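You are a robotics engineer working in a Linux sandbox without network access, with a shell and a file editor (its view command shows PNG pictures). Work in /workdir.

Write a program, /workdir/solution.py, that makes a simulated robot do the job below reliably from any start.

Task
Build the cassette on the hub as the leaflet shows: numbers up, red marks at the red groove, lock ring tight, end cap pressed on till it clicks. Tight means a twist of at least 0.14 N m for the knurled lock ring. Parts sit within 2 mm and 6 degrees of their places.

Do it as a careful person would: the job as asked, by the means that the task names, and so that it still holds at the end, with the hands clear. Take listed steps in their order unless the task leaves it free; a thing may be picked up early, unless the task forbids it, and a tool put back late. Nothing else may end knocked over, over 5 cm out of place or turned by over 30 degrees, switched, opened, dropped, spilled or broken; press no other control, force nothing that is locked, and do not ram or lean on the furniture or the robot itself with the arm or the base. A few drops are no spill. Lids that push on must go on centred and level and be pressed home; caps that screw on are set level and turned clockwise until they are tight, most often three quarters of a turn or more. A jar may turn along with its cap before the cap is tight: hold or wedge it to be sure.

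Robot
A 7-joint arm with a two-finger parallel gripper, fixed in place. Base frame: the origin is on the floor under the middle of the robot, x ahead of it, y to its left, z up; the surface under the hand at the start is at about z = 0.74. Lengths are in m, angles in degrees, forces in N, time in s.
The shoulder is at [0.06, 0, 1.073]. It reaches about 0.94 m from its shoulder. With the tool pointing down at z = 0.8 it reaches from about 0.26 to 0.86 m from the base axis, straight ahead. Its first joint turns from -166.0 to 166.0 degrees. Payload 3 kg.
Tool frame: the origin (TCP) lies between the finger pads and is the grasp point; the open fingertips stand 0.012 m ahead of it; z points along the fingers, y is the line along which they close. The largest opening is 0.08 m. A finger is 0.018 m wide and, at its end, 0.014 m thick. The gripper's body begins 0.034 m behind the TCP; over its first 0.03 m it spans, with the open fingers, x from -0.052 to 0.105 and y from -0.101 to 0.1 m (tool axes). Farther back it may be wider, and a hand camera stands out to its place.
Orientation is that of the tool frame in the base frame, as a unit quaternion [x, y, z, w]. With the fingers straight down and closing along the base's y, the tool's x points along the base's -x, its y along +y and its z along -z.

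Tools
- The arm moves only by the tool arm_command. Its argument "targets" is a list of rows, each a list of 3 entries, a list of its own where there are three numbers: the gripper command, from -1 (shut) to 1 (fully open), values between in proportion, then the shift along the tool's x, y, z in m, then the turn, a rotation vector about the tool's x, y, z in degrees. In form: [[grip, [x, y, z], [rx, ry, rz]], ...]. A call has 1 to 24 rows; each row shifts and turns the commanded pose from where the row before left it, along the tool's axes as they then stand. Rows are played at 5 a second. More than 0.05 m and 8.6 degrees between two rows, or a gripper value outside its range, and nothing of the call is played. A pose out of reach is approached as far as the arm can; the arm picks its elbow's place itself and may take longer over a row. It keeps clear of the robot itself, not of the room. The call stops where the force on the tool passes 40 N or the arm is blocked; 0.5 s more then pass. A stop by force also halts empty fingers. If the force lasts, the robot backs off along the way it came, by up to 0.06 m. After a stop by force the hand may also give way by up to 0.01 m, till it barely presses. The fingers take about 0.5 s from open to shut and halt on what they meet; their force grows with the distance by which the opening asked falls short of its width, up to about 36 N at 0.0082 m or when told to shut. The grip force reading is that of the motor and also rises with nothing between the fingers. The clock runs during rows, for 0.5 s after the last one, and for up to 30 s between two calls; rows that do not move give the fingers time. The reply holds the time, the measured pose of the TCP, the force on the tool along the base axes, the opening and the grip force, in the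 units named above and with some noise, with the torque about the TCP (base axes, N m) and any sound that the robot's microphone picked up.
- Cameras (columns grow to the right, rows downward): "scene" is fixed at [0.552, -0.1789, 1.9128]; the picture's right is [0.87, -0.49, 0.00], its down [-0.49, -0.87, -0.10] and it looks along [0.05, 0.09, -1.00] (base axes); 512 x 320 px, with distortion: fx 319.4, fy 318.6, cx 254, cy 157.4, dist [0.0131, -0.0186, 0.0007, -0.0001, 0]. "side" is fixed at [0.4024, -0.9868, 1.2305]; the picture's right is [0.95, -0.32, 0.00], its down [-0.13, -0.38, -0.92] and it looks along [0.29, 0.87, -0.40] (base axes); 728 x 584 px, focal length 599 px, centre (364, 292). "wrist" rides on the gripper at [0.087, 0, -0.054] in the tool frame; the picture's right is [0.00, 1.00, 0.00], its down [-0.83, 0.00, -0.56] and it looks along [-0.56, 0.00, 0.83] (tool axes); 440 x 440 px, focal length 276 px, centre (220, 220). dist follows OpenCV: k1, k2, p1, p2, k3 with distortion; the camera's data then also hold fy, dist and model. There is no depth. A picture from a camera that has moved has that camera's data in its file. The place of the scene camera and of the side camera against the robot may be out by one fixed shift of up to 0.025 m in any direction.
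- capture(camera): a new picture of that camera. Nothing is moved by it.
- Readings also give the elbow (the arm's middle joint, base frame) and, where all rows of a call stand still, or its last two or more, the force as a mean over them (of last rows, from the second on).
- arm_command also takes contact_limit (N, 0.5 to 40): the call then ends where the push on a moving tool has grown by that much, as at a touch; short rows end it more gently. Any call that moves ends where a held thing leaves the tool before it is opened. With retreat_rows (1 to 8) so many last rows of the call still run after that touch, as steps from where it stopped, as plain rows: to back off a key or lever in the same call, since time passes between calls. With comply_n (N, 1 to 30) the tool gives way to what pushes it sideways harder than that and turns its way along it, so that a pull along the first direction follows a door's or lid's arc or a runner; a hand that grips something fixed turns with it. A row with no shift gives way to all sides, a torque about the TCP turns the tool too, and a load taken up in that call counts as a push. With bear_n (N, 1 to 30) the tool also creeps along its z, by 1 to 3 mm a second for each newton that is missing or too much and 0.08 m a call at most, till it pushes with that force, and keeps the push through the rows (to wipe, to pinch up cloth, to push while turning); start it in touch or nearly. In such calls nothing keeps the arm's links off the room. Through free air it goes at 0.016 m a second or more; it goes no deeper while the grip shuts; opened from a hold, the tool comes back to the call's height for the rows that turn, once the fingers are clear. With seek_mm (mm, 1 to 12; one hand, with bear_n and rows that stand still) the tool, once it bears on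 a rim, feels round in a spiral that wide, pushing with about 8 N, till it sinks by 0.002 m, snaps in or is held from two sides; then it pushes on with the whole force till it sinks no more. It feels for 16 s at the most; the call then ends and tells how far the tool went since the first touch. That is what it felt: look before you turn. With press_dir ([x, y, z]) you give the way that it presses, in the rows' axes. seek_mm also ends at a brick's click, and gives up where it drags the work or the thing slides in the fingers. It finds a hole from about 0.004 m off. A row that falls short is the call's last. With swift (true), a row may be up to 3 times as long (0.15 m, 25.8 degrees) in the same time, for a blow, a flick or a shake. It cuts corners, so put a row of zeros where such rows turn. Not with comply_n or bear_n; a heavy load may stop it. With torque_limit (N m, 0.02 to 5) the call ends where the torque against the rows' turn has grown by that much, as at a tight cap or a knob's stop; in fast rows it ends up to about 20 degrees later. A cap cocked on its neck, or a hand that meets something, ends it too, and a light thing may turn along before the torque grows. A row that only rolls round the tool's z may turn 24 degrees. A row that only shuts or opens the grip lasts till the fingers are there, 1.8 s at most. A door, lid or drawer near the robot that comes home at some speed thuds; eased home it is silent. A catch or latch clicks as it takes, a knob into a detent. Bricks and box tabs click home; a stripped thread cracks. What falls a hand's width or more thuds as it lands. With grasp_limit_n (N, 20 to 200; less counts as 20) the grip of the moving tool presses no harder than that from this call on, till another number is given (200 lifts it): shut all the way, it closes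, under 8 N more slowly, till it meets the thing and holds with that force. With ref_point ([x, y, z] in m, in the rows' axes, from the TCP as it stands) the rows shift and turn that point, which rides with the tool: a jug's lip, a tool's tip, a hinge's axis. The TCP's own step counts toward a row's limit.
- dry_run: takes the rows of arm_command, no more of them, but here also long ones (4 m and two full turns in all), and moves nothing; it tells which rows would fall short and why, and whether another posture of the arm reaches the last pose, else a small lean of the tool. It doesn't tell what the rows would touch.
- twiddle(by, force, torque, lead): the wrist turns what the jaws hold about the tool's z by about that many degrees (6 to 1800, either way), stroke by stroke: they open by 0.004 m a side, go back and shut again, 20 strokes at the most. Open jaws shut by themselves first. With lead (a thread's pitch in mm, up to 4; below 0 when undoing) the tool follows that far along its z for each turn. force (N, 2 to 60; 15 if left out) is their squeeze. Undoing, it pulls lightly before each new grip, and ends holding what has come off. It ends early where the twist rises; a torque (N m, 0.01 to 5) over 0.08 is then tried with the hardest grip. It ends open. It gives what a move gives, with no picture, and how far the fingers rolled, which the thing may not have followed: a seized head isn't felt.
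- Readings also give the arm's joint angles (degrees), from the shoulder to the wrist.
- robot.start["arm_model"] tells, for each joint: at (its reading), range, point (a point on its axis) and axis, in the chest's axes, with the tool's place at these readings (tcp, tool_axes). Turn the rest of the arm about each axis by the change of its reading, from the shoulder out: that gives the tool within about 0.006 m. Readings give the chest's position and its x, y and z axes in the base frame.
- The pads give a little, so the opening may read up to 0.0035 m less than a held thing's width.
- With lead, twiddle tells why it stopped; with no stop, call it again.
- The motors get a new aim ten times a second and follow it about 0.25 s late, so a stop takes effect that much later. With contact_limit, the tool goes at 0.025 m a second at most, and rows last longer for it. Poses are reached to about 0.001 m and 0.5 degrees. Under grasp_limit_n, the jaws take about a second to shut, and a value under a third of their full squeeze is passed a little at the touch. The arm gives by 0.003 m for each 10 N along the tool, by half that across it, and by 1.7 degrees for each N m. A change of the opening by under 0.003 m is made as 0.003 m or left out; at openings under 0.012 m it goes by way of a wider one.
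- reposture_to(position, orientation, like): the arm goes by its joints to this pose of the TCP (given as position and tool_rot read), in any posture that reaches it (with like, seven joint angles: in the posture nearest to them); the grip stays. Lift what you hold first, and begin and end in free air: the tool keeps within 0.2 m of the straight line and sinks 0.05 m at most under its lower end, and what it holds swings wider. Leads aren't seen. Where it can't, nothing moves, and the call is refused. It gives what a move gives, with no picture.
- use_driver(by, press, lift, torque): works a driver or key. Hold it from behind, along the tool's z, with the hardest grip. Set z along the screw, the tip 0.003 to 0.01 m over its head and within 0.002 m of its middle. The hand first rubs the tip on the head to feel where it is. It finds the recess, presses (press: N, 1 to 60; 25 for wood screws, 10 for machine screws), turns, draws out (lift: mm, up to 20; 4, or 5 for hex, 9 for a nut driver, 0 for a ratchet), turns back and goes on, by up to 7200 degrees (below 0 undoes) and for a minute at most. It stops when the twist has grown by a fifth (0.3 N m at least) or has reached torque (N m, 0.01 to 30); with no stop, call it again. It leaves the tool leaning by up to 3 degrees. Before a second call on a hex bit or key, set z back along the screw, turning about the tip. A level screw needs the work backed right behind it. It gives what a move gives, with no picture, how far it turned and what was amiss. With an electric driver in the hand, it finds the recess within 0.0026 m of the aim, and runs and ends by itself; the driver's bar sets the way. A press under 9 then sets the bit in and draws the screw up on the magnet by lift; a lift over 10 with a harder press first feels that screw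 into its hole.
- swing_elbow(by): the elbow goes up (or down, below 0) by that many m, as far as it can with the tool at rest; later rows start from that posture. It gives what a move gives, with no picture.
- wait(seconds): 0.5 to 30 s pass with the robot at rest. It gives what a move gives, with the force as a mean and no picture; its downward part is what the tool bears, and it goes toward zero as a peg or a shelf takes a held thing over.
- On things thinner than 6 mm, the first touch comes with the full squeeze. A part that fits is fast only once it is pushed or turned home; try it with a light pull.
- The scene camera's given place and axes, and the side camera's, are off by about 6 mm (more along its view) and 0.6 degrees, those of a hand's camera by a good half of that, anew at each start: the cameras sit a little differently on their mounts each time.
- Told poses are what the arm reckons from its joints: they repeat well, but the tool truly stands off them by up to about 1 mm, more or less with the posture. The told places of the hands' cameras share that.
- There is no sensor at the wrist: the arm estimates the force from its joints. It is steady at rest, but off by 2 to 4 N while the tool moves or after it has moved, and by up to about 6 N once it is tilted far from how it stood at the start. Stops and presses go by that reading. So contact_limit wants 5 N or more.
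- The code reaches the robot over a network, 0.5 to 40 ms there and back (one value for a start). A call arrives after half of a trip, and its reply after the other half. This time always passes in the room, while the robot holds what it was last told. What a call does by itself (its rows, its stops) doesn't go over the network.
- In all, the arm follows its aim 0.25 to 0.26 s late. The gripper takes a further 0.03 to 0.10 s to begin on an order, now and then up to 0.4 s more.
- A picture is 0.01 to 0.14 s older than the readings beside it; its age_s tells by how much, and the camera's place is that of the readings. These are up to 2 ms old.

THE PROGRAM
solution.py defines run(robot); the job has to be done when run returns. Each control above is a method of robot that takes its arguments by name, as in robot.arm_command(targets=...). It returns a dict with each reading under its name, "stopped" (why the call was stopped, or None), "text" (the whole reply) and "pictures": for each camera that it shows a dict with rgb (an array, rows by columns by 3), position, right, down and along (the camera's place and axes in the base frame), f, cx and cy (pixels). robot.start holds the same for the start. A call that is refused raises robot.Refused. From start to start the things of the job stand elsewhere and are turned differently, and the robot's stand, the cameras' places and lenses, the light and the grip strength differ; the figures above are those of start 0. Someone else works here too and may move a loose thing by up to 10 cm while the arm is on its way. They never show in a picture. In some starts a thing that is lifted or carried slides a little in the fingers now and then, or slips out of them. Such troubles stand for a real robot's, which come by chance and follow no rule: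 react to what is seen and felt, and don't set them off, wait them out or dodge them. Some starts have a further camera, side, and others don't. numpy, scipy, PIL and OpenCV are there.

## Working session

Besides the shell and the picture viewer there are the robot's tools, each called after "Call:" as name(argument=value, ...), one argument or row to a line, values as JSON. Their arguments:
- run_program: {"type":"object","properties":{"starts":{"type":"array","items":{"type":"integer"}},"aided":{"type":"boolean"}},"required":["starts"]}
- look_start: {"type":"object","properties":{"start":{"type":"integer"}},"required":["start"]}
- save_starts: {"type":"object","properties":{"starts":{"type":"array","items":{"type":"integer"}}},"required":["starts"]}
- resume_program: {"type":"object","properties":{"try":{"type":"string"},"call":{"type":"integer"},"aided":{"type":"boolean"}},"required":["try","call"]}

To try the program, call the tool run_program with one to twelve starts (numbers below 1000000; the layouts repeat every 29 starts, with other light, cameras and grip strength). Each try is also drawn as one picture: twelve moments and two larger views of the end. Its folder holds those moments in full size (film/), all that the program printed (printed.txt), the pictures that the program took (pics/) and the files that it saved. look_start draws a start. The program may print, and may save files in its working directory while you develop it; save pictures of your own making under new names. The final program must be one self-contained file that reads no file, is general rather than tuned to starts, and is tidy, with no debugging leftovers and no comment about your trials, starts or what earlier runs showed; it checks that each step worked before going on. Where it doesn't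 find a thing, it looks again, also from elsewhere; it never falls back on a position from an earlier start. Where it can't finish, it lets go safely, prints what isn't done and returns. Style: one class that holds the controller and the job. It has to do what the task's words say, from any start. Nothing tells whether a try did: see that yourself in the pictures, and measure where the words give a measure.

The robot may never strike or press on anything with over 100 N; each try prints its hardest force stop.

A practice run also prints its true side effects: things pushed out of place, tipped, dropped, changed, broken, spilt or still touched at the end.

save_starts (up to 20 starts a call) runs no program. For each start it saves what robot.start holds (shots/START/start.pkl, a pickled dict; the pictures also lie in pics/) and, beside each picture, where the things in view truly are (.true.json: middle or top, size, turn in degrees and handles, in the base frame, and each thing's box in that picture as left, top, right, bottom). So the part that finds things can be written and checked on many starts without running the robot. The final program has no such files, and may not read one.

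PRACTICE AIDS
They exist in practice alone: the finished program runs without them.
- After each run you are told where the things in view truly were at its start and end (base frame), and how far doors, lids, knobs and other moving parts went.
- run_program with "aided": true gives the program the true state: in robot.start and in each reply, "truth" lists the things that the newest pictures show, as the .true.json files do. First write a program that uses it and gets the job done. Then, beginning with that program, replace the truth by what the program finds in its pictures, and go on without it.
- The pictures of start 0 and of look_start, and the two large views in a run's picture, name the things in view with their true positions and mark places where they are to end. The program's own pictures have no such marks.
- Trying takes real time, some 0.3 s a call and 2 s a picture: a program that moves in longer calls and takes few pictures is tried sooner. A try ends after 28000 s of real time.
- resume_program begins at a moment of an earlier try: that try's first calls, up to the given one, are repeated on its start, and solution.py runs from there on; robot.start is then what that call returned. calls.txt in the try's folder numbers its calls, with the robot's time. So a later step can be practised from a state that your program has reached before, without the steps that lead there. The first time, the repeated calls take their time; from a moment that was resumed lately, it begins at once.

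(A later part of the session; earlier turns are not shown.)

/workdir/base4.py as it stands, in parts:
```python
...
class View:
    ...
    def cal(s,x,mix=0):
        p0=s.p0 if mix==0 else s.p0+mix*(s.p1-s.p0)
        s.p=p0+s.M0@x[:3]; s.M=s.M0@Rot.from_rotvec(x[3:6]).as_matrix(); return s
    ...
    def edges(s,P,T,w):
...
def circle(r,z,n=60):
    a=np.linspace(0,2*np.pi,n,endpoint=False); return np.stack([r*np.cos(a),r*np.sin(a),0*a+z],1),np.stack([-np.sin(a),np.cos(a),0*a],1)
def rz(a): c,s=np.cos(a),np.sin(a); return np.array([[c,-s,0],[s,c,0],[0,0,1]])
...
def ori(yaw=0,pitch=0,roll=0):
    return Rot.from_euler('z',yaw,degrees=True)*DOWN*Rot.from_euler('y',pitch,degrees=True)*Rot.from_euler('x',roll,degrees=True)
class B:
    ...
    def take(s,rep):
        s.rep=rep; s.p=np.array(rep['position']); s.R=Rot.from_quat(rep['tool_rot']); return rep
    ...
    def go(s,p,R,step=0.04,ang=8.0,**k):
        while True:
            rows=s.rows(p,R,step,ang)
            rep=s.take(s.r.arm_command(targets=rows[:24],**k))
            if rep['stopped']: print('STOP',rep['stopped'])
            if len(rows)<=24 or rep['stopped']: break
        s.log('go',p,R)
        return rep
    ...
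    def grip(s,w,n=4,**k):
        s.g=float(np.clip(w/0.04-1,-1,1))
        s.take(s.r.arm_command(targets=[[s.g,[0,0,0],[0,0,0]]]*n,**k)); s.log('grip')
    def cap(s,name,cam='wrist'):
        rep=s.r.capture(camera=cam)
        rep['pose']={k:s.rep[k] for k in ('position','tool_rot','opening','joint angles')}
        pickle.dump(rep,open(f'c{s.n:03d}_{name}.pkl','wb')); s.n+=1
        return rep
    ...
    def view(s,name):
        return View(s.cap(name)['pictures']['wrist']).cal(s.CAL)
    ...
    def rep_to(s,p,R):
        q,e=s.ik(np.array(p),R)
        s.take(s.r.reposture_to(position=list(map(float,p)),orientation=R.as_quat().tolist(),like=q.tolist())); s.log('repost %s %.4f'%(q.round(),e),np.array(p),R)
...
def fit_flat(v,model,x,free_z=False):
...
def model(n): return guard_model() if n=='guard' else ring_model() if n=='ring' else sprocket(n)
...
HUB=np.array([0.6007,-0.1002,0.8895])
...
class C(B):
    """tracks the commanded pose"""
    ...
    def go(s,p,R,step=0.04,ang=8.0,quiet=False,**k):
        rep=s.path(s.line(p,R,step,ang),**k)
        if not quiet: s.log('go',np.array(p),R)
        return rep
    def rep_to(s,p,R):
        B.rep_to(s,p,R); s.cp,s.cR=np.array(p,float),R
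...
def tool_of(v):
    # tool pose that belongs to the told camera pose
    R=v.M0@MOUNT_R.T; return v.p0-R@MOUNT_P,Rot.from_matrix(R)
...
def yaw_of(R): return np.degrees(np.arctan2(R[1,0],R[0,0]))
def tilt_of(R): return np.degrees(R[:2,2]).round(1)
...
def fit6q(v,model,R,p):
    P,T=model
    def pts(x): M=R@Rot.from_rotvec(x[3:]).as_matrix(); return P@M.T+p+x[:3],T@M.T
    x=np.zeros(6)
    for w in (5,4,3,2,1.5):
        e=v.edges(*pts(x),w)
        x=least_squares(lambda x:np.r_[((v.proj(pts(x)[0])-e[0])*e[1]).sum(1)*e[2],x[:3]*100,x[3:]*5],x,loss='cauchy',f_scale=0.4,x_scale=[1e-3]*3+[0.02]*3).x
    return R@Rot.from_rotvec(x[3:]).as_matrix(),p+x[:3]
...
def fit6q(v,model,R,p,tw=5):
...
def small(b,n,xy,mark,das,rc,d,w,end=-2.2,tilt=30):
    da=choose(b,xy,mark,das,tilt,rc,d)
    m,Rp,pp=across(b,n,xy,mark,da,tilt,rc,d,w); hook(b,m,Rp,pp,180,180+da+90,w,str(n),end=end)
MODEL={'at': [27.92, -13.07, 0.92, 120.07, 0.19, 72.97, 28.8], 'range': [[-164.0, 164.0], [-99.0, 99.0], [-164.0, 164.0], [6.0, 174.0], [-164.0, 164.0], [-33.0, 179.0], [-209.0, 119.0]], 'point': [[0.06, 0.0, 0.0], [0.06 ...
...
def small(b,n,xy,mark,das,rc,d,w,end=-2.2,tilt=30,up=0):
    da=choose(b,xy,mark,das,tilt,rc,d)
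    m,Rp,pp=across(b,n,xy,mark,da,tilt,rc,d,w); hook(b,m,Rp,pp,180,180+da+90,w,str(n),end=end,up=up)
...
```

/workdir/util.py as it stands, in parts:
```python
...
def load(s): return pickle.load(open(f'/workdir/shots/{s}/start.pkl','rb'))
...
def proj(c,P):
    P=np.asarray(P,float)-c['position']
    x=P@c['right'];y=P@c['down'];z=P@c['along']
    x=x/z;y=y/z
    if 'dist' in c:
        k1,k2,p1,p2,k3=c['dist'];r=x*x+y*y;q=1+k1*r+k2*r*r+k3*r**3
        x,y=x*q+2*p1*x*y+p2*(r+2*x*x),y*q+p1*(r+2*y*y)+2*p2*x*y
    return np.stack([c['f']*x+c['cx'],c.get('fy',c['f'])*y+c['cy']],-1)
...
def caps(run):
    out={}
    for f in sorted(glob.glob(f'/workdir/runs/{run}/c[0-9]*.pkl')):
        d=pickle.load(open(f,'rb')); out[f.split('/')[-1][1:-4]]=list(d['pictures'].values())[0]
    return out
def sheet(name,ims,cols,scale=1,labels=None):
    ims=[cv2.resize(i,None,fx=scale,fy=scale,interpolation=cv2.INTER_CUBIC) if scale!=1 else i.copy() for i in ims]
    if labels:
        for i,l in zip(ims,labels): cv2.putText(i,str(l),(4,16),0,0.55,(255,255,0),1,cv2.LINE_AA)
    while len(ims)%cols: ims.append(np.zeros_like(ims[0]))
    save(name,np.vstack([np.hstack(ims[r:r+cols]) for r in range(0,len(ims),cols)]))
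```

Call:
resume_program(
  try="019_start0",
  call=290,
  aided=true,
)

```text
start 0: the program ran to its end; ended at 485 s after 152 calls; force stops 5, the hardest at 44 N; side effects: none; picture: runs/020_start0/film.png
truly, at the start (base frame, m): spoke guard middle [0.693, 0.269, 0.765], turned -95.0 degrees; gold shim middle [0.586, 0.198, 0.765], turned -95.0 degrees; thirty-two tooth sprocket middle [0.681, -0.313, 0.765], turned -108.0 degrees; black spacer middle [0.439, 0.071, 0.765], turned -95.0 degrees; twenty-nine tooth sprocket middle [0.688, 0.104, 0.765], turned -45.0 degrees; black spacer middle [0.446, 0.146, 0.765], turned -95.0 degrees; twenty-six tooth sprocket middle [0.741, -0.457, 0.765], turned -53.0 degrees; black spacer middle [0.447, -0.317, 0.765], turned -73.0 degrees; twenty-three tooth sprocket middle [0.542, 0.102, 0.765], turned -120.0 degrees; black spacer middle [0.469, -0.389, 0.765], turned -73.0 degrees; twenty tooth sprocket middle [0.624, -0.519, 0.765], turned -13.0 degrees; black spacer middle [0.491, -0.461, 0.765], turned -73.0 degrees; eighteen tooth sprocket middle [0.552, 0.312, 0.765], turned -65.0 degrees; black spacer middle [0.513, -0.532, 0.765], turned -73.0 degrees; sixteen tooth sprocket middle [0.538, -0.309, 0.765], turned -128.0 degrees; black spacer middle [0.459, 0.29, 0.765], turned -95.0 degrees
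truly, at the end (base frame, m): spoke guard middle [0.6, -0.1, 0.85], turned -60.0 degrees; thirty-two tooth sprocket middle [0.6, -0.1, 0.855], turned -90.0 degrees; twenty-nine tooth sprocket middle [0.6, -0.1, 0.859], turned -90.0 degrees; twenty-six tooth sprocket middle [0.6, -0.1, 0.863], turned -90.0 degrees; black spacer middle [0.6, -0.101, 0.87], turned -73.0 degrees; twenty-three tooth sprocket middle [0.6, -0.1, 0.868], turned -90.0 degrees; black spacer middle [0.6, -0.101, 0.874], turned -73.0 degrees; twenty tooth sprocket middle [0.6, -0.1, 0.872], turned -90.0 degrees; black spacer middle [0.6, -0.101, 0.878], turned -75.0 degrees; eighteen tooth sprocket middle [0.6, -0.1, 0.876], turned -90.0 degrees; black spacer middle [0.6, -0.101, 0.882], turned -73.0 degrees; sixteen tooth sprocket middle [0.599, -0.1, 0.88], turned -90.0 degrees; fourteen tooth sprocket middle [0.495, 0.243, 0.759], turned -75.0 degrees; twelve tooth sprocket middle [0.577, -0.418, 0.766], turned -93.0 degrees; knurled lock ring middle [0.454, -0.049, 0.747], turned 76.0 degrees; red end cap middle [0.429, -0.16, 0.75], turned 10.0 degrees
 0.5]
  push16 [0.53 0.38 1.75] y180.4 [-0.   4.9] q0.81 F [-1.9, 0.5, 0.7] e [0.1 0.6 0.1]
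  in16 [-0.07 -0.2  -1.59] y180.0 [0.2 0.3] q0.84 F [-1.4, 0.6, 1.4] e [-0.3 -0.3  0.4]
   [('sixteen toot', [0.599, -0.1, 0.88], -90.0, 0)]
fit [ 0.513  -0.5319  0.7671] 0.0 0.87
  op 0.0412
  op 0.0412
  lowsp6 [-0.36  0.04  7.26] y0.1 [ 0.1 -0. ] q0.77 F [-0.9, -0.2, 1.3] e [ 0.4 -0.1  0.5]
  insp6 [ 0.18 -0.11 -3.92] y0.2 [ 0.3 -0.2] q0.91 F [-2.5, 1.2, 3.3] e [-0.4 -0.1  0.1]
   [('black spacer', [0.6, -0.101, 0.882], -73.0, 0)]
choose (np.float64(0.001964404929501402), 180)
fit [0.5028 0.2114 0.7655] 189.7 0.95
  op 0.0589
STOP stopped in row 3: the held thing left the tool; the commanded pose is now the measured one
STOP stopped in row 6: the held thing left the tool; the commanded pose is now the measured one
  op 0.0
  low14 [ 1.45 -0.96 16.07] y184.2 [-0.6 -5. ] q0.27 F [-10.0, 0.4, 27.6] e [-0.4 -0.  11. ]
  push14 [ 2.33 -2.45 18.45] y179.5 [5.3 4.5] q0.22 F [-10.1, -0.8, 38.9] e [ 1.3 -0.2 14.9]
STOP stopped in row 4: the force on the tool passed its limit at 41 N (the readings are from after the stop); the commanded pose is now the measured one
  in14 [ 1.11  0.6  20.42] y180.5 [-1.5  3.4] q0.28 F [0.0, -0.1, 3.5] e [ 0.3 -0.3  0.2]
  low14 [ 0.8   0.61 19.37] y180.4 [-5.9  1.8] q0.33 F [-3.4, -0.1, 28.0] e [ 1.9 -0.9 10.3]
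STOP stopped in row 7: the force on the tool passed its limit at 43 N (the readings are from after the stop); the commanded pose is now the measured one
  push14 [ 2.54  1.14 19.88] y178.9 [0.1 6.2] q0.32 F [-2.1, 0.5, 7.6] e [ 0.1 -0.3  0.4]
STOP stopped in row 17: the force on the tool passed its limit at 43 N (the readings are from after the stop); the commanded pose is now the measured one
  in14 [ 3.64  0.2  20.66] y178.9 [4.1 4.1] q0.38 F [2.0, -0.7, 6.4] e [ 0.1 -0.7  0.4]
  low14 [ 2.58 -0.49 22.21] y178.2 [4. 0.] q0.40 F [-0.5, 0.9, 34.7] e [ 3.7 -0.  13.3]
STOP stopped in row 3: the force on the tool passed its limit at 42 N (the readings are from after the stop); the commanded pose is now the measured one
  push14 [ 3.88 -2.76 21.61] y182.1 [1.3 3.3] q0.32 F [-1.0, 1.6, 6.9] e [ 0.  -0.3  0.2]
STOP stopped in row 19: the force on the tool passed its limit at 44 N (the readings are from after the stop); the commanded pose is now the measured one
  in14 [ 5.37 -0.34 21.61] y181.5 [1.5 1.7] q0.29 F [-1.0, -1.2, 4.9] e [ 0.1 -0.4  0.2]
  low14 [ 6.15 -0.26 21.13] y181.2 [2.2 2.5] q0.31 F [-0.5, -1.4, 38.0] e [ 4.7 -0.9 14.9]
```

```bash
cd /workdir && head -32 runs/020_start0/printed.txt | cut -c1-130
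```

```text
fit [ 0.4696 -0.3888  0.767 ] 0.0 0.93
  op 0.0412
  op 0.0412
  lowsp4 [-0.26 -0.06  7.25] y359.9 [0.1 0.1] q0.78 F [-1.1, 0.1, 1.5] e [ 0.4 -0.4  0.4]
  insp4 [ 0.22 -0.14 -3.98] y0.1 [0.3 0. ] q0.87 F [-3.2, 2.0, 3.8] e [-0.5  0.4  0.2]
   [('black spacer', [0.6, -0.101, 0.874], -73.0, 0)]
choose (np.float64(0.0026364015590965343), 165)
fit [0.5531 0.3124 0.7668] 204.7 0.94
  op 0.0736
  op 0.0736
  low18 [0.45 0.26 5.44] y180.2 [-0.7  0. ] q0.89 F [-0.7, -0.9, 1.5] e [0.4 0.2 0.1]
  push18 [-0.09 -0.04  1.42] y179.9 [1.1 4.7] q0.79 F [-0.7, 3.2, 0.0] e [ 0.1  0.5 -0.4]
  in18 [-0.16 -0.2  -1.86] y180.0 [ 0.2 -0.2] q0.83 F [-0.4, 0.5, 0.6] e [-0.  -0.   0.4]
   [('eighteen too', [0.6, -0.1, 0.876], -90.0, 0)]
fit [ 0.4917 -0.4604  0.7674] -0.0 0.87
  op 0.0412
  op 0.0412
  lowsp5 [-0.97 -0.03  7.46] y359.9 [-0.1 -0.1] q0.77 F [-0.7, -0.5, 1.1] e [-0.2 -0.3  0.1]
  insp5 [ 1.18 -0.14 -4.47] y0.1 [ 0.2 -0.3] q0.88 F [-4.1, 1.7, 5.4] e [-0.3  0.1  1.3]
   [('black spacer', [0.6, -0.101, 0.878], -75.0, 0)]
choose (np.float64(0.000639037757197197), 180)
fit [ 0.5392 -0.3093  0.7651] 142.1 0.97
  op 0.0668
  op 0.0668
  low16 [-0.38 -0.22  6.31] y180.0 [-0.3 -0.2] q0.81 F [0.2, 0.1, 1.6] e [-0.  -0.1  0.5]
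  push16 [0.53 0.38 1.75] y180.4 [-0.   4.9] q0.81 F [-1.9, 0.5, 0.7] e [0.1 0.6 0.1]
  in16 [-0.07 -0.2  -1.59] y180.0 [0.2 0.3] q0.84 F [-1.4, 0.6, 1.4] e [-0.3 -0.3  0.4]
   [('sixteen toot', [0.599, -0.1, 0.88], -90.0, 0)]
fit [ 0.513  -0.5319  0.7671] 0.0 0.87
  op 0.0412
  op 0.0412
  lowsp6 [-0.36  0.04  7.26] y0.1 [ 0.1 -0. ] q0.77 F [-0.9, -0.2, 1.3] e [ 0.4 -0.1  0.5]
```

```bash
cd /workdir && cat > sv.py <<'E'
from base4 import *
from util import *
c=caps('020_start0')
ks=[k for k in c if k[4:] in('hover14','down14','closed14','closed16','closed18','down16')]
sheet('sv',[c[k]['rgb'][130:400,60:380] for k in ks],3,2,ks)
for k in ks:
    n=int(k[-2:]); m=model(n); p,y={14:((0.5028,0.2114),190),16:((0.5392,-0.3093),142),18:((0.5531,0.3124),205)}[n]
    v=View(c[k]).cal(B.CAL); M,q=fit6q(v,m,rz(np.radians(y)),np.r_[p,0.7655]); M,q=fit6q(v,m,M,q); tp,tR=tool_of(v)
    print(k,q.round(4),tilt_of(M),round(yaw_of(M)%360,1),'corner',((tp+tR.apply([-0.009,0,0.012])-q)@M@rz(np.radians(165 if n==18 else 180))*1e3).round(2))
d=pickle.load(open(glob.glob('runs/020_start0/*hover14.pkl')[0],'rb')); print([t for t in d['truth'] if 'spacer' not in t['name']])
E
python sv.py
```

```text
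009_closed18 [0.5524 0.3127 0.7657] [-0.  -0.5] 204.8 corner [ 5.72 -0.36 -7.62]
023_down16 [ 0.54   -0.3097  0.7658] [-0.1  0.1] 142.1 corner [ 3.15 -0.36 -7.57]
024_closed16 [ 0.5401 -0.3099  0.7655] [-0.1  0. ] 142.1 corner [ 3.57 -0.29 -7.1 ]
037_hover14 [0.5029 0.2114 0.7653] [-0.5 -0.1] 189.7 corner [ 1.41 -1.07 15.61]
038_down14 [0.5028 0.2112 0.7655] [0.1 0.2] 189.7 corner [ 2.54 -1.01 -5.15]
039_closed14 [0.5034 0.2106 0.7659] [-0.6  1.7] 189.2 corner [ 1.94 -0.06 -5.32]
[{'name': 'spoke guard', 'centre': [0.6, -0.1, 0.85], 'size': [0.141, 0.141, 0.002], 'yaw': -60.0, 'tilt': 0, 'foot_top_z': [0.848, 0.851]}, {'name': 'thirty-two tooth sprocket', 'centre': [0.6, -0.1, 0.855], 'size': [0.134, 0.134, 0.002], 'yaw': -90.0, 'tilt': 0, 'foot_top_z': [0.854, 0.856]}, {'name': 'twenty-nine tooth sprocket', 'centre': [0.6, -0.1, 0.859], 'size': [0.121, 0.121, 0.002], 'yaw': -90.0, 'tilt': 0, 'foot_top_z': [0.858, 0.86]}, {'name': 'twenty-six tooth sprocket', 'centre': [0.6, -0.1, 0.863], 'size': [0.109, 0.109, 0.002], 'yaw': -90.0, 'tilt': 0, 'foot_top_z': [0.862, 0.864]}, {'name': 'twenty-three tooth sprocket', 'centre': [0.6, -0.1, 0.868], 'size': [0.097, 0.097, 0.002], 'yaw': -90.0, 'tilt': 0, 'foot_top_z': [0.867, 0.868]}, {'name': 'twenty tooth sprocket', 'centre': [0.6, -0.1, 0.872], 'size': [0.085, 0.085, 0.002], 'yaw': -90.0, 'tilt': 0, 'foot_top_z': [0.871, 0.873]}, {'name': 'eighteen tooth sprocket', 'centre': [0.6, -0.1, 0.876], 'size': [0.077, 0.077, 0.002], 'yaw': -90.0, 'tilt': 0, 'foot_top_z': [0.875, 0.877]}, {'name': 'sixteen tooth sprocket', 'centre': [0.599, -0.1, 0.88], 'size': [0.068, 0.067, 0.002], 'yaw': -90.0, 'tilt': 0, 'foot_top_z': [0.879, 0.881]}, {'name': 'fourteen tooth sprocket', 'centre': [0.501, 0.211, 0.765], 'size': [0.06, 0.059, 0.002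], 'yaw': -80.0, 'tilt': 0, 'foot_top_z': [0.764, 0.766]}, {'name': 'twelve tooth sprocket', 'centre': [0.577, -0.418, 0.766], 'size': [0.052, 0.051, 0.004], 'yaw': -93.0, 'tilt': 0, 'foot_top_z': [0.764, 0.768]}, {'name': 'knurled lock ring', 'centre': [0.454, -0.049, 0.747], 'size': [0.04, 0.038, 0.014], 'yaw': 76.0, 'tilt': 0, 'foot_top_z': [0.74, 0.753]}, {'name': 'red end cap', 'centre': [0.429, -0.16, 0.75], 'size': [0.02, 0.02, 0.021], 'yaw': 10.0, 'tilt': 0, 'foot_top_z': [0.74, 0.761]}]
```

View /workdir/tmp/sv.png

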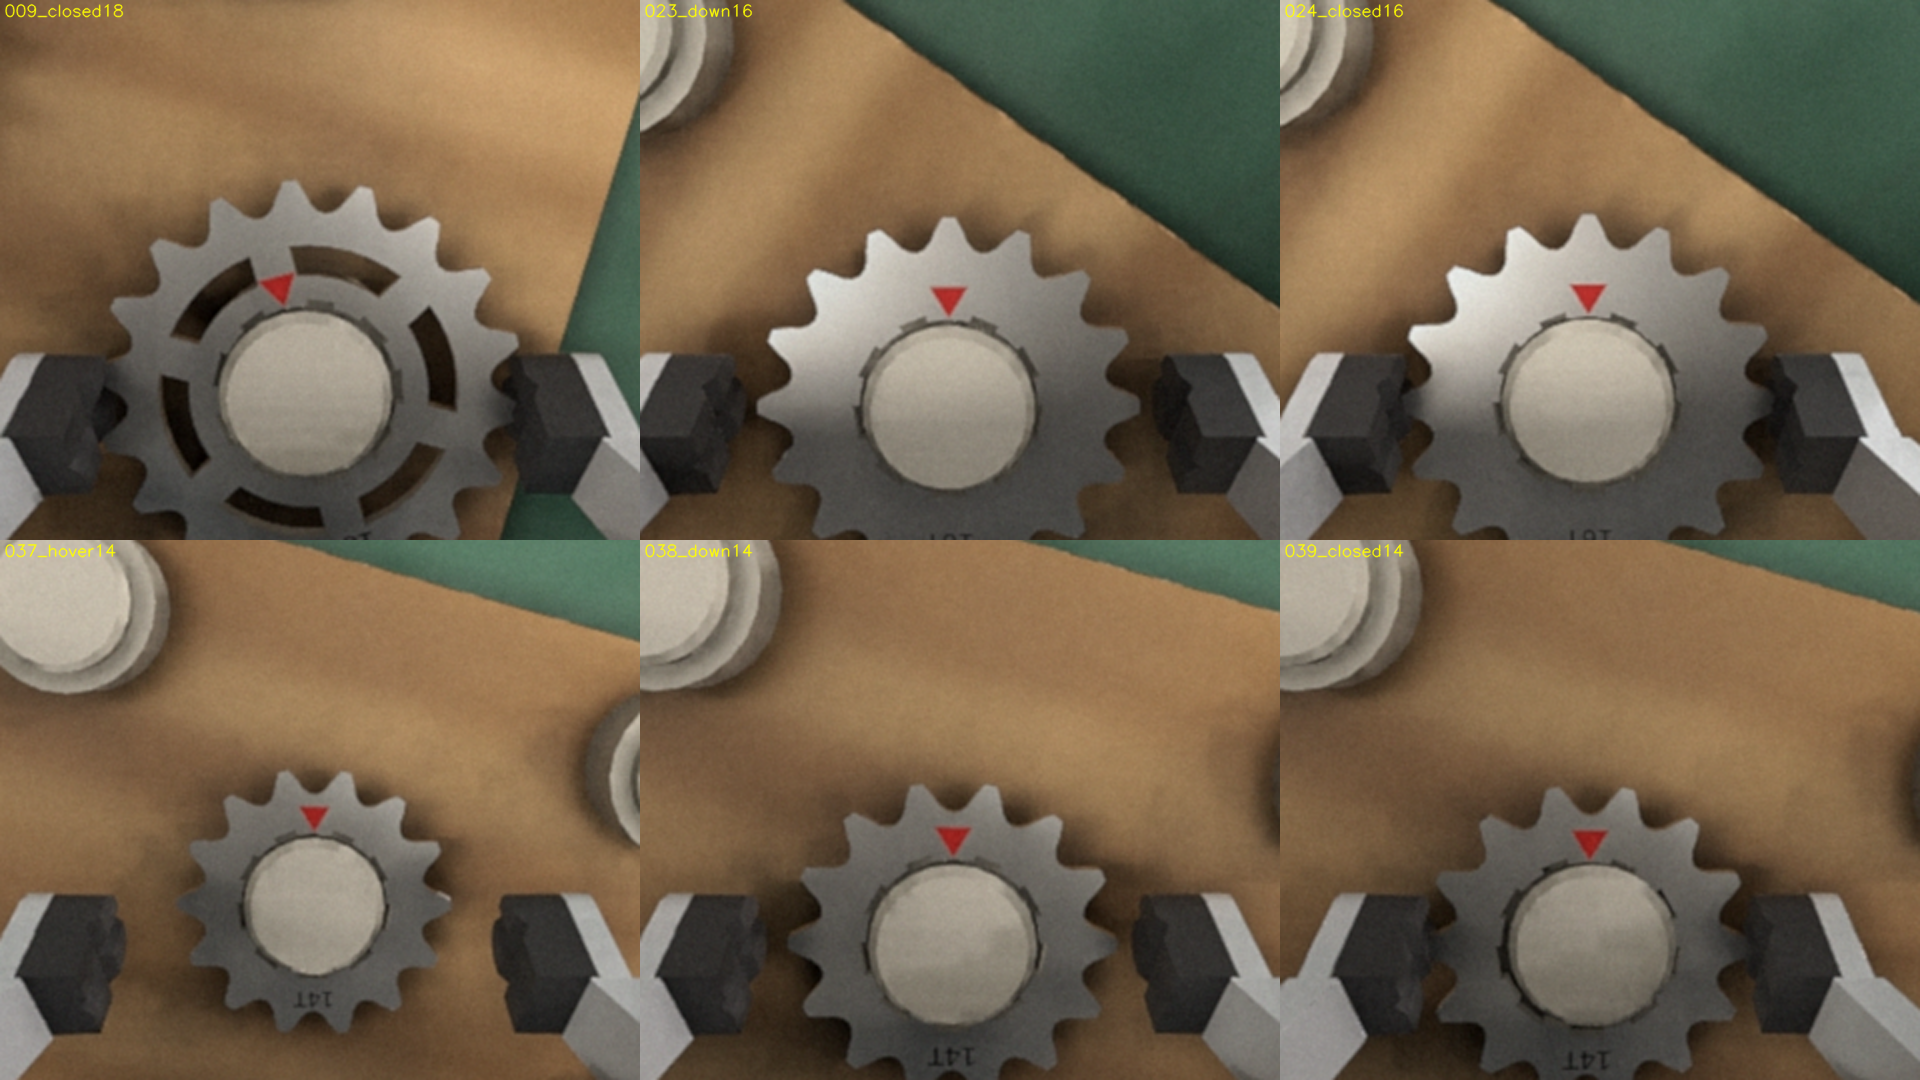

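```bash
cd /workdir && grep capture runs/020_start0/calls.txt | tail -n +$(( $(grep -c capture runs/019_start0/calls.txt) + 37 )) | head -2; ls runs/020_start0 | sed -n '36,38p'; cat > sv.py <<'E'
from util import *
c=caps('003_start0'); d=caps('004_start0')
ims=[]
def crop(v,P,h=55):
    u=proj(v,P).astype(int); im=cv2.copyMakeBorder(v['rgb'],h,h,h,h,0)[u[1]:u[1]+2*h,u[0]:u[0]+2*h]
    im=(255*(im/255.)**0.7).astype(np.uint8)
    return cv2.resize(im,(440,440),interpolation=cv2.INTER_CUBIC)
ims=[crop(c['022_ring'],[0.454,-0.049,0.747]),crop(d['028_ring'],[0.454,-0.049,0.747],75),crop(c['023_cap'],[0.429,-0.16,0.75]),crop(d['027_cap'],[0.429,-0.16,0.75])]
ims+=[c[k]['rgb'] for k in ('001_leaf','002_leaf','003_leaf','004_leaf')]
sheet('sv',ims,4)
E
python sv.py
```

```text
407 440.3 s capture
412 446.6 s capture
c035_insp6.pkl
c036_aftersp6.pkl
c037_hover14.pkl
```

View /workdir/tmp/sv.png

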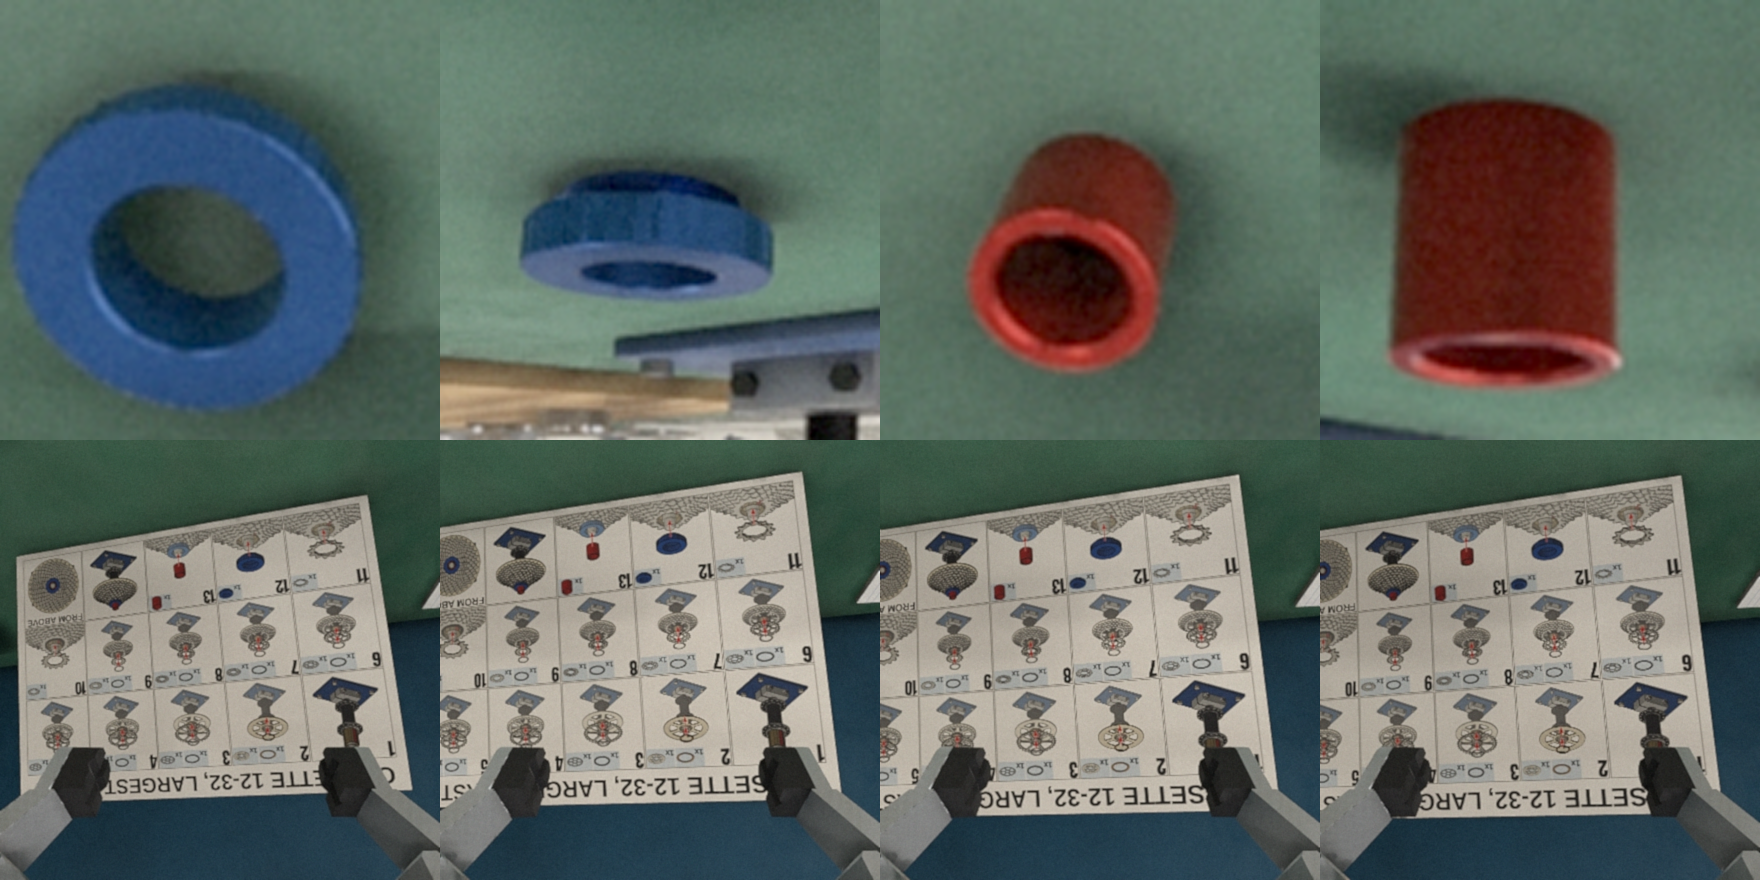

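```bash
cd /workdir && cat > an3.py <<'E'
from base4 import *
from util import *
c=caps('003_start0'); d=caps('004_start0'); e=caps('020_start0')
def fit(vs,x0):
    def pts(x):
        a=circle(x[3],0,40);b=circle(x[4],0,30); return np.vstack([a[0],b[0]])+x[:3],np.vstack([a[1],b[1]])
    x=np.array(x0)
    for w in (5,4,3,2,1.5,1.5):
        E=[v.edges(*pts(x),w) for v in vs]
        x=least_squares(lambda x:np.concatenate([((v.proj(pts(x)[0])-e[0])*e[1]).sum(1)*e[2] for v,e in zip(vs,E)]),x,loss='cauchy',f_scale=0.4,x_scale=1e-3).x
    print((x*1e3).round(2),[e[2].mean().round(2) for e in E])
V=lambda p:View(p).cal(B.CAL)
fit([V(c['022_ring']),V(d['028_ring']),V(e['036_aftersp6'])],[0.454,-0.049,0.7535,0.0193,0.0105])
fit([V(c['023_cap']),V(d['027_cap']),V(e['036_aftersp6'])],[0.429,-0.16,0.761,0.010,0.0073])
E
python an3.py
cat >> base4.py <<'E'
def circles(*rs):
    a=[circle(r*1e-3,0,40) for r in rs]; return np.vstack([x[0] for x in a]),np.vstack([x[1] for x in a])
def upright(b,m,p,yaw,dz,w,tag):
    R=ori(yaw,0); p=np.array(p)
    b.go([b.cp[0],b.cp[1],0.97],b.cR); b.rep_to(np.r_[p[:2],0.95],R); b.grip(w,1); b.go(p+[0,0,0.03],R)
    v=b.view('hover'+tag); y=fit_flat(v,m,np.r_[p,0]); p=y[:3]
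    b.go(p+[0,0,0.02],R); b.go(p+[0,0,dz],R,step=0.003); b.grip(0,3); v=b.view('closed'+tag); tp,tR=tool_of(v); y=fit_flat(v,m,np.r_[p,0])
    print('  op',b.rep['opening'],'in hand',tR.inv().apply(y[:3]-tp).round(4))
    b.go([p[0],p[1],0.97],R,step=0.02)
    return tR.inv().apply(y[:3]-tp)
def say(b,tag): print(tag,(b.p-HUB).round(4)*1e3,b.rep['ft_force'],b.rep['ft_torque'],b.rep['opening'],b.rep['joint angles'][6],[l for l in b.rep['text'].split('\n') if l.split(':')[0] not in b.rep or l.startswith('sound')],b.rep['stopped'])
E
cat base4.py > solution.py; cat >> solution.py <<'E'
def run(robot):
    b=C(robot); b.model=MODEL; b.g=0.3
    small(b,14,(0.501,0.211),190,range(10,360,20),0.003,0.006,0.07)
    small(b,12,(0.577,-0.418),177,range(10,360,20),0.0025,0.005,0.062,end=1.3,up=2.3)
    m=circles(19.3,10.5); pp=upright(b,m,(0.454,-0.049,0.7535),0,0.005,0.052,'ring')
    R=ori(45,0); at=lambda z:HUB+[0,0,z*1e-3]-R.apply(pp)
    b.rep_to(at(60),R); b.go(at(32),R); b.view('ringhi'); b.go(at(17),R,step=0.004); b.view('ringlo'); say(b,'lo')
    b.go(at(9),R,step=0.001,contact_limit=5); say(b,'touch'); b.view('ringtouch'); b.cap('ringtouch','side')
    for i in range(3):
        b.take(robot.twiddle(by=360,lead=1.0,torque=0.2,force=20)); say(b,'tw'); b.view('tw')
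        print([(t['centre'],t['yaw'],t['tilt']) for t in b.rep['truth'] if 'lock' in t['name']] if 'truth' in b.rep else [(t['centre'],t['yaw'],t['tilt']) for t in robot.capture(camera='wrist')['truth'] if 'lock' in t['name']])
E
```

```text
[455.04 -49.34 753.84  19.79  10.96] [np.float32(0.98), np.float32(0.9), np.float32(1.0)]
[ 430.03 -159.75  760.99   10.23    7.22] [np.float32(1.0), np.float32(0.94), np.float32(0.99)]
```

Call:
resume_program(
  try="020_start0",
  call=407,
  aided=true,
)

```text
start 0: the program ran to its end; ended at 598 s after 72 calls; force stops 0; side effects: none; picture: runs/021_start0/film.png
truly, at the start (base frame, m): spoke guard middle [0.693, 0.269, 0.765], turned -95.0 degrees; gold shim middle [0.586, 0.198, 0.765], turned -95.0 degrees; thirty-two tooth sprocket middle [0.681, -0.313, 0.765], turned -108.0 degrees; black spacer middle [0.439, 0.071, 0.765], turned -95.0 degrees; twenty-nine tooth sprocket middle [0.688, 0.104, 0.765], turned -45.0 degrees; black spacer middle [0.446, 0.146, 0.765], turned -95.0 degrees; twenty-six tooth sprocket middle [0.741, -0.457, 0.765], turned -53.0 degrees; black spacer middle [0.447, -0.317, 0.765], turned -73.0 degrees; twenty-three tooth sprocket middle [0.542, 0.102, 0.765], turned -120.0 degrees; black spacer middle [0.469, -0.389, 0.765], turned -73.0 degrees; twenty tooth sprocket middle [0.624, -0.519, 0.765], turned -13.0 degrees; black spacer middle [0.491, -0.461, 0.765], turned -73.0 degrees; eighteen tooth sprocket middle [0.552, 0.312, 0.765], turned -65.0 degrees; black spacer middle [0.513, -0.532, 0.765], turned -73.0 degrees; sixteen tooth sprocket middle [0.538, -0.309, 0.765], turned -128.0 degrees; black spacer middle [0.459, 0.29, 0.765], turned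 -95.0 degrees
truly, at the end (base frame, m): spoke guard middle [0.6, -0.1, 0.85], turned -60.0 degrees; thirty-two tooth sprocket middle [0.6, -0.1, 0.855], turned -90.0 degrees; twenty-nine tooth sprocket middle [0.6, -0.1, 0.859], turned -90.0 degrees; twenty-six tooth sprocket middle [0.6, -0.1, 0.863], turned -90.0 degrees; twenty-three tooth sprocket middle [0.6, -0.1, 0.868], turned -90.0 degrees; twenty tooth sprocket middle [0.6, -0.1, 0.872], turned -90.0 degrees; eighteen tooth sprocket middle [0.6, -0.1, 0.876], turned -90.0 degrees; sixteen tooth sprocket middle [0.599, -0.1, 0.88], turned -90.0 degrees; fourteen tooth sprocket middle [0.599, -0.1, 0.884], turned -90.0 degrees; twelve tooth sprocket middle [0.599, -0.1, 0.887], turned -90.0 degrees; knurled lock ring middle [0.6, -0.1, 0.895], turned 117.0 degrees; red end cap middle [0.429, -0.16, 0.75], turned 10.0 degrees; peg board middle [0.591, 0.193, 0.754], turned -95.0 degrees; peg board middle [0.611, -0.408, 0.754], turned -73.0 degrees
choose (np.float64(0.002109521511798984), 190)
fit [0.5035 0.2111 0.766 ] 189.8 0.94
  op 0.0581
  op 0.0581
  low14 [ 0.46 -0.03  5.85] y180.2 [-0.3  0.2] q0.85 F [-1.7, -0.4, 2.5] e [ 0.3 -0.2  0.1]
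  push14 [ 0.18 -0.17  1.69] y180.0 [-0.7  4.1] q0.82 F [-2.0, 1.2, 1.8] e [0.1 0.5 0.2]
  in14 [ 0.21 -0.28 -2.23] y180.2 [ 0.2 -0.1] q0.81 F [-1.2, -0.1, 2.9] e [-0.  -0.2  0.3]
   [('fourteen too', [0.599, -0.1, 0.884], -90.0, 0)]
choose (np.float64(0.0019095125770602801), 150)
fit [ 0.5775 -0.4178  0.7672] 177.1 0.93
  op 0.0504
  op 0.0504
  low12 [-0.5   0.22  9.72] y179.9 [0.  0.3] q0.80 F [-1.9, -0.8, 0.9] e [ 0.3 -0.3  0.1]
  push12 [0.39 0.03 3.94] y180.1 [2.  3.7] q0.83 F [-0.5, 2.8, 2.6] e [0.6 0.5 0.3]
  in12 [ 0.09 -0.29  1.55] y180.3 [ 0.1 -0.4] q0.82 F [-1.4, 2.2, 2.6] e [-0.1 -0.1  0.9]
   [('twelve tooth', [0.599, -0.1, 0.887], -90.0, 0)]
fit [ 0.4556 -0.0495  0.7535] -0.1 0.86
fit [ 0.4559 -0.0493  0.7535] 0.0 0.83
  op 0.0371 in hand [0.0008 0.0003 0.0048]
lo [ 0.8  0.7 22.4] [-0.1, -0.8, 1.3] [0.25, -0.2, 0.22] 0.0371 -55.0 [] None
STOP stopped in row 3: the force on the tool changed by as much as was asked; the commanded pose now lies on the row's line, as far along as the tool got
touch [ 0.2  0.7 20.2] [-1.8, 0.1, 2.1] [0.26, -0.17, 0.22] 0.0371 -55.0 [] stopped in row 3: the force on the tool changed by as much as was asked; the commanded pose now lies on the row's line, as far along as the tool got
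tw [-0.5  0.  19.7] [-0.5, 0.5, 0.3] [0.07, -0.15, -0.01] 0.0572 -54.6 [] None
[([0.6, -0.1, 0.897], 117.0, 0)]
tw [-1.  -0.5 19.4] [-0.9, 0.2, 0.5] [0.12, -0.2, 0.07] 0.0572 -54.5 [] None
[([0.6, -0.1, 0.896], 117.0, 0)]
tw [-0.5  0.2 18.5] [-1.2, -0.7, 1.3] [0.31, -0.27, 0.03] 0.0572 -53.7 [] None
[([0.6, -0.1, 0.895], 117.0, 0)]
```

```bash
cd /workdir && tail -12 runs/021_start0/calls.txt | tr '\n' ';'; cat base4.py > solution.py; cat >> solution.py <<'E'
def run(robot):
    b=C(robot); b.model=MODEL; b.g=0.3
    for i in range(6):
        b.take(robot.twiddle(by=360,lead=1.0,torque=0.2,force=20)); say(b,'tw')
        if i==0: print(b.rep['text'])
        print({k:v for k,v in b.rep.items() if k not in ('text','truth','pictures','clock','position','tool_rot','ft_force','ft_torque','opening','finger_force','joint angles','elbow','chest position','chest axes')})
        print([(t['centre'],t['yaw'],t['tilt'],t['foot_top_z']) for t in b.cap('tw')['truth'] if 'lock' in t['name']])
E
```

```text
468 507.5 s capture;469 508.9 s arm_command;470 508.9 s capture;471 510.1 s arm_command;472 510.2 s capture;473 510.2 s capture;474 539.0 s twiddle;475 539.0 s capture;476 568.6 s twiddle;477 568.7 s capture;478 598.2 s twiddle;479 598.3 s capture;
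```

Call:
resume_program(
  try="021_start0",
  call=479,
  aided=true,
)

```text
start 0: the program ran to its end; ended at 733 s after 12 calls; force stops 0; side effects: none; picture: runs/022_start0/film.png
truly, at the start (base frame, m): spoke guard middle [0.693, 0.269, 0.765], turned -95.0 degrees; gold shim middle [0.586, 0.198, 0.765], turned -95.0 degrees; thirty-two tooth sprocket middle [0.681, -0.313, 0.765], turned -108.0 degrees; black spacer middle [0.439, 0.071, 0.765], turned -95.0 degrees; twenty-nine tooth sprocket middle [0.688, 0.104, 0.765], turned -45.0 degrees; black spacer middle [0.446, 0.146, 0.765], turned -95.0 degrees; twenty-six tooth sprocket middle [0.741, -0.457, 0.765], turned -53.0 degrees; black spacer middle [0.447, -0.317, 0.765], turned -73.0 degrees; twenty-three tooth sprocket middle [0.542, 0.102, 0.765], turned -120.0 degrees; black spacer middle [0.469, -0.389, 0.765], turned -73.0 degrees; twenty tooth sprocket middle [0.624, -0.519, 0.765], turned -13.0 degrees; black spacer middle [0.491, -0.461, 0.765], turned -73.0 degrees; eighteen tooth sprocket middle [0.552, 0.312, 0.765], turned -65.0 degrees; black spacer middle [0.513, -0.532, 0.765], turned -73.0 degrees; sixteen tooth sprocket middle [0.538, -0.309, 0.765], turned -128.0 degrees; black spacer middle [0.459, 0.29, 0.765], turned -95.0 degrees
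truly, at the end (base frame, m): spoke guard middle [0.6, -0.1, 0.85], turned -60.0 degrees; thirty-two tooth sprocket middle [0.6, -0.1, 0.855], turned -90.0 degrees; twenty-nine tooth sprocket middle [0.6, -0.1, 0.859], turned -90.0 degrees; twenty-six tooth sprocket middle [0.6, -0.1, 0.863], turned -90.0 degrees; twenty-three tooth sprocket middle [0.6, -0.1, 0.868], turned -90.0 degrees; twenty tooth sprocket middle [0.6, -0.1, 0.872], turned -90.0 degrees; eighteen tooth sprocket middle [0.6, -0.1, 0.876], turned -90.0 degrees; black spacer middle [0.6, -0.101, 0.882], turned -73.0 degrees; sixteen tooth sprocket middle [0.599, -0.1, 0.88], turned -90.0 degrees; fourteen tooth sprocket middle [0.599, -0.1, 0.884], turned -90.0 degrees; twelve tooth sprocket middle [0.599, -0.1, 0.887], turned -90.0 degrees; knurled lock ring middle [0.6, -0.1, 0.892], turned 119.0 degrees; red end cap middle [0.429, -0.16, 0.75], turned 10.0 degrees; peg board middle [0.591, 0.193, 0.754], turned -95.0 degrees; peg board middle [0.611, -0.408, 0.754], turned -73.0 degrees
tw [-0.7  0.2 17.7] [-0.9, -0.8, 0.0] [0.22, -0.33, 0.11] 0.0572 -53.0 [] None
clock: 628.4
position: [0.6, -0.1, 0.9072]
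tool_rot: [-0.374, 0.927, -0.008, 0.0]
ft_force: [-0.9, -0.8, 0.0]
mean force: [-0.88, -0.8, 0.01]
ft_torque: [0.22, -0.33, 0.11]
opening: 0.0572
finger_force: 0.1
joint angles: [-11.6, 13.5, 1.2, 127.6, -1.8, 38.3, -53.0]
elbow: [0.2109, -0.0293, 1.3612]
chest position: [-0.0001, 0.0001, 1.073]
chest axes: [[1.0, 0.0, 0.0], [0.0, 1.0, 0.0], [0.0, 0.0, 1.0]]
fingers rolled: 360.0
strokes: 4
{'stopped': None, 'mean force': [-0.88, -0.8, 0.01], 'fingers rolled': 360.0, 'strokes': 4}
[([0.6, -0.1, 0.894], 116.0, 0, [0.887, 0.901])]
tw [-1.1 -0.3 17.2] [-0.9, -0.9, 0.7] [0.1, -0.17, 0.1] 0.0571 -52.6 [] None
{'stopped': None, 'mean force': [-1.14, -1.17, 0.66], 'fingers rolled': 360.0, 'strokes': 4}
[([0.6, -0.1, 0.893], 116.0, 0, [0.886, 0.9])]
tw [-1.1  0.  16.1] [-0.3, -1.1, 1.3] [0.21, -0.2, 0.11] 0.0572 -58.4 [] the twist at the wrist rose to the torque asked for
{'stopped': 'the twist at the wrist rose to the torque asked for', 'mean force': [-0.26, -1.0, 1.33], 'fingers rolled': 341.0, 'strokes': 5}
[([0.6, -0.1, 0.892], 122.0, 0, [0.885, 0.899])]
tw [-1.   0.  16.4] [-1.4, -0.2, 0.2] [0.17, -0.29, 0.17] 0.0571 -54.9 [] the twist at the wrist rose to the torque asked for
{'stopped': 'the twist at the wrist rose to the torque asked for', 'mean force': [-1.39, -0.29, 0.19], 'fingers rolled': 2.0, 'strokes': 2}
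[([0.6, -0.1, 0.892], 119.0, 0, [0.885, 0.899])]
tw [-1.  -0.1 16.5] [0.1, -1.5, 1.4] [0.23, -0.13, 0.07] 0.0571 -54.9 [] the twist at the wrist rose to the torque asked for
{'stopped': 'the twist at the wrist rose to the torque asked for', 'mean force': [0.09, -1.47, 1.31], 'fingers rolled': 1.0, 'strokes': 2}
[([0.6, -0.1, 0.892], 119.0, 0, [0.885, 0.899])]
tw [-1.  -0.2 16.6] [-0.9, -0.5, -1.3] [0.17, -0.23, 0.13] 0.0571 -54.8 [] the twist at the wrist rose to the torque asked for
{'stopped': 'the twist at the wrist rose to the torque asked for', 'mean force': [-0.87, -0.46, -1.3], 'fingers rolled': 0.0, 'strokes': 2}
[([0.6, -0.1, 0.892], 119.0, 0, [0.885, 0.899])]
```

```bash
cd /workdir && cat base4.py > solution.py; cat >> solution.py <<'E'
def extra(b): return {k:v for k,v in b.rep.items() if k not in ('text','truth','pictures','clock','position','tool_rot','ft_force','ft_torque','opening','finger_force','joint angles','elbow','chest position','chest axes')}
def run(robot):
    b=C(robot); b.model=MODEL; b.g=0.43
    def tr(n): print([(t['centre'],t['yaw'],t['tilt'],t['foot_top_z']) for t in b.cap('t')['truth'] if n in t['name']])
    b.take(robot.twiddle(by=90,lead=1.0,torque=0.28,force=20)); print(extra(b)); tr('lock'); b.cp,b.cR=b.p.copy(),b.R
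    b.go(b.cp+[0,0,0.04],b.cR); b.view('ringdone'); b.cap('ringdone','side')
    m=circles(10.2,7.2); pp=upright(b,m,(0.430,-0.16,0.761),0,0.001,0.036,'cap')
    R=ori(0,0); at=lambda z:HUB+[0,0,z*1e-3]-R.apply(pp)
    b.rep_to(at(70),R); b.go(at(42),R); b.view('caphi'); b.go(at(38),R,step=0.004); b.view('caplo'); say(b,'lo')
    for z in range(36,14,-2):
        b.go(at(z),R,step=0.001); say(b,str(z)); print(extra(b) if len(extra(b))>1 else '',end='')
        if b.rep['stopped'] or b.rep['ft_force'][2]>30: break
    tr('cap'); b.cap('capin','side'); b.grip(0.036,3); b.go(b.cp+[0,0,0.04],b.cR); tr('cap'); b.cap('capdone','side')
E
```

```text
(no output)
```

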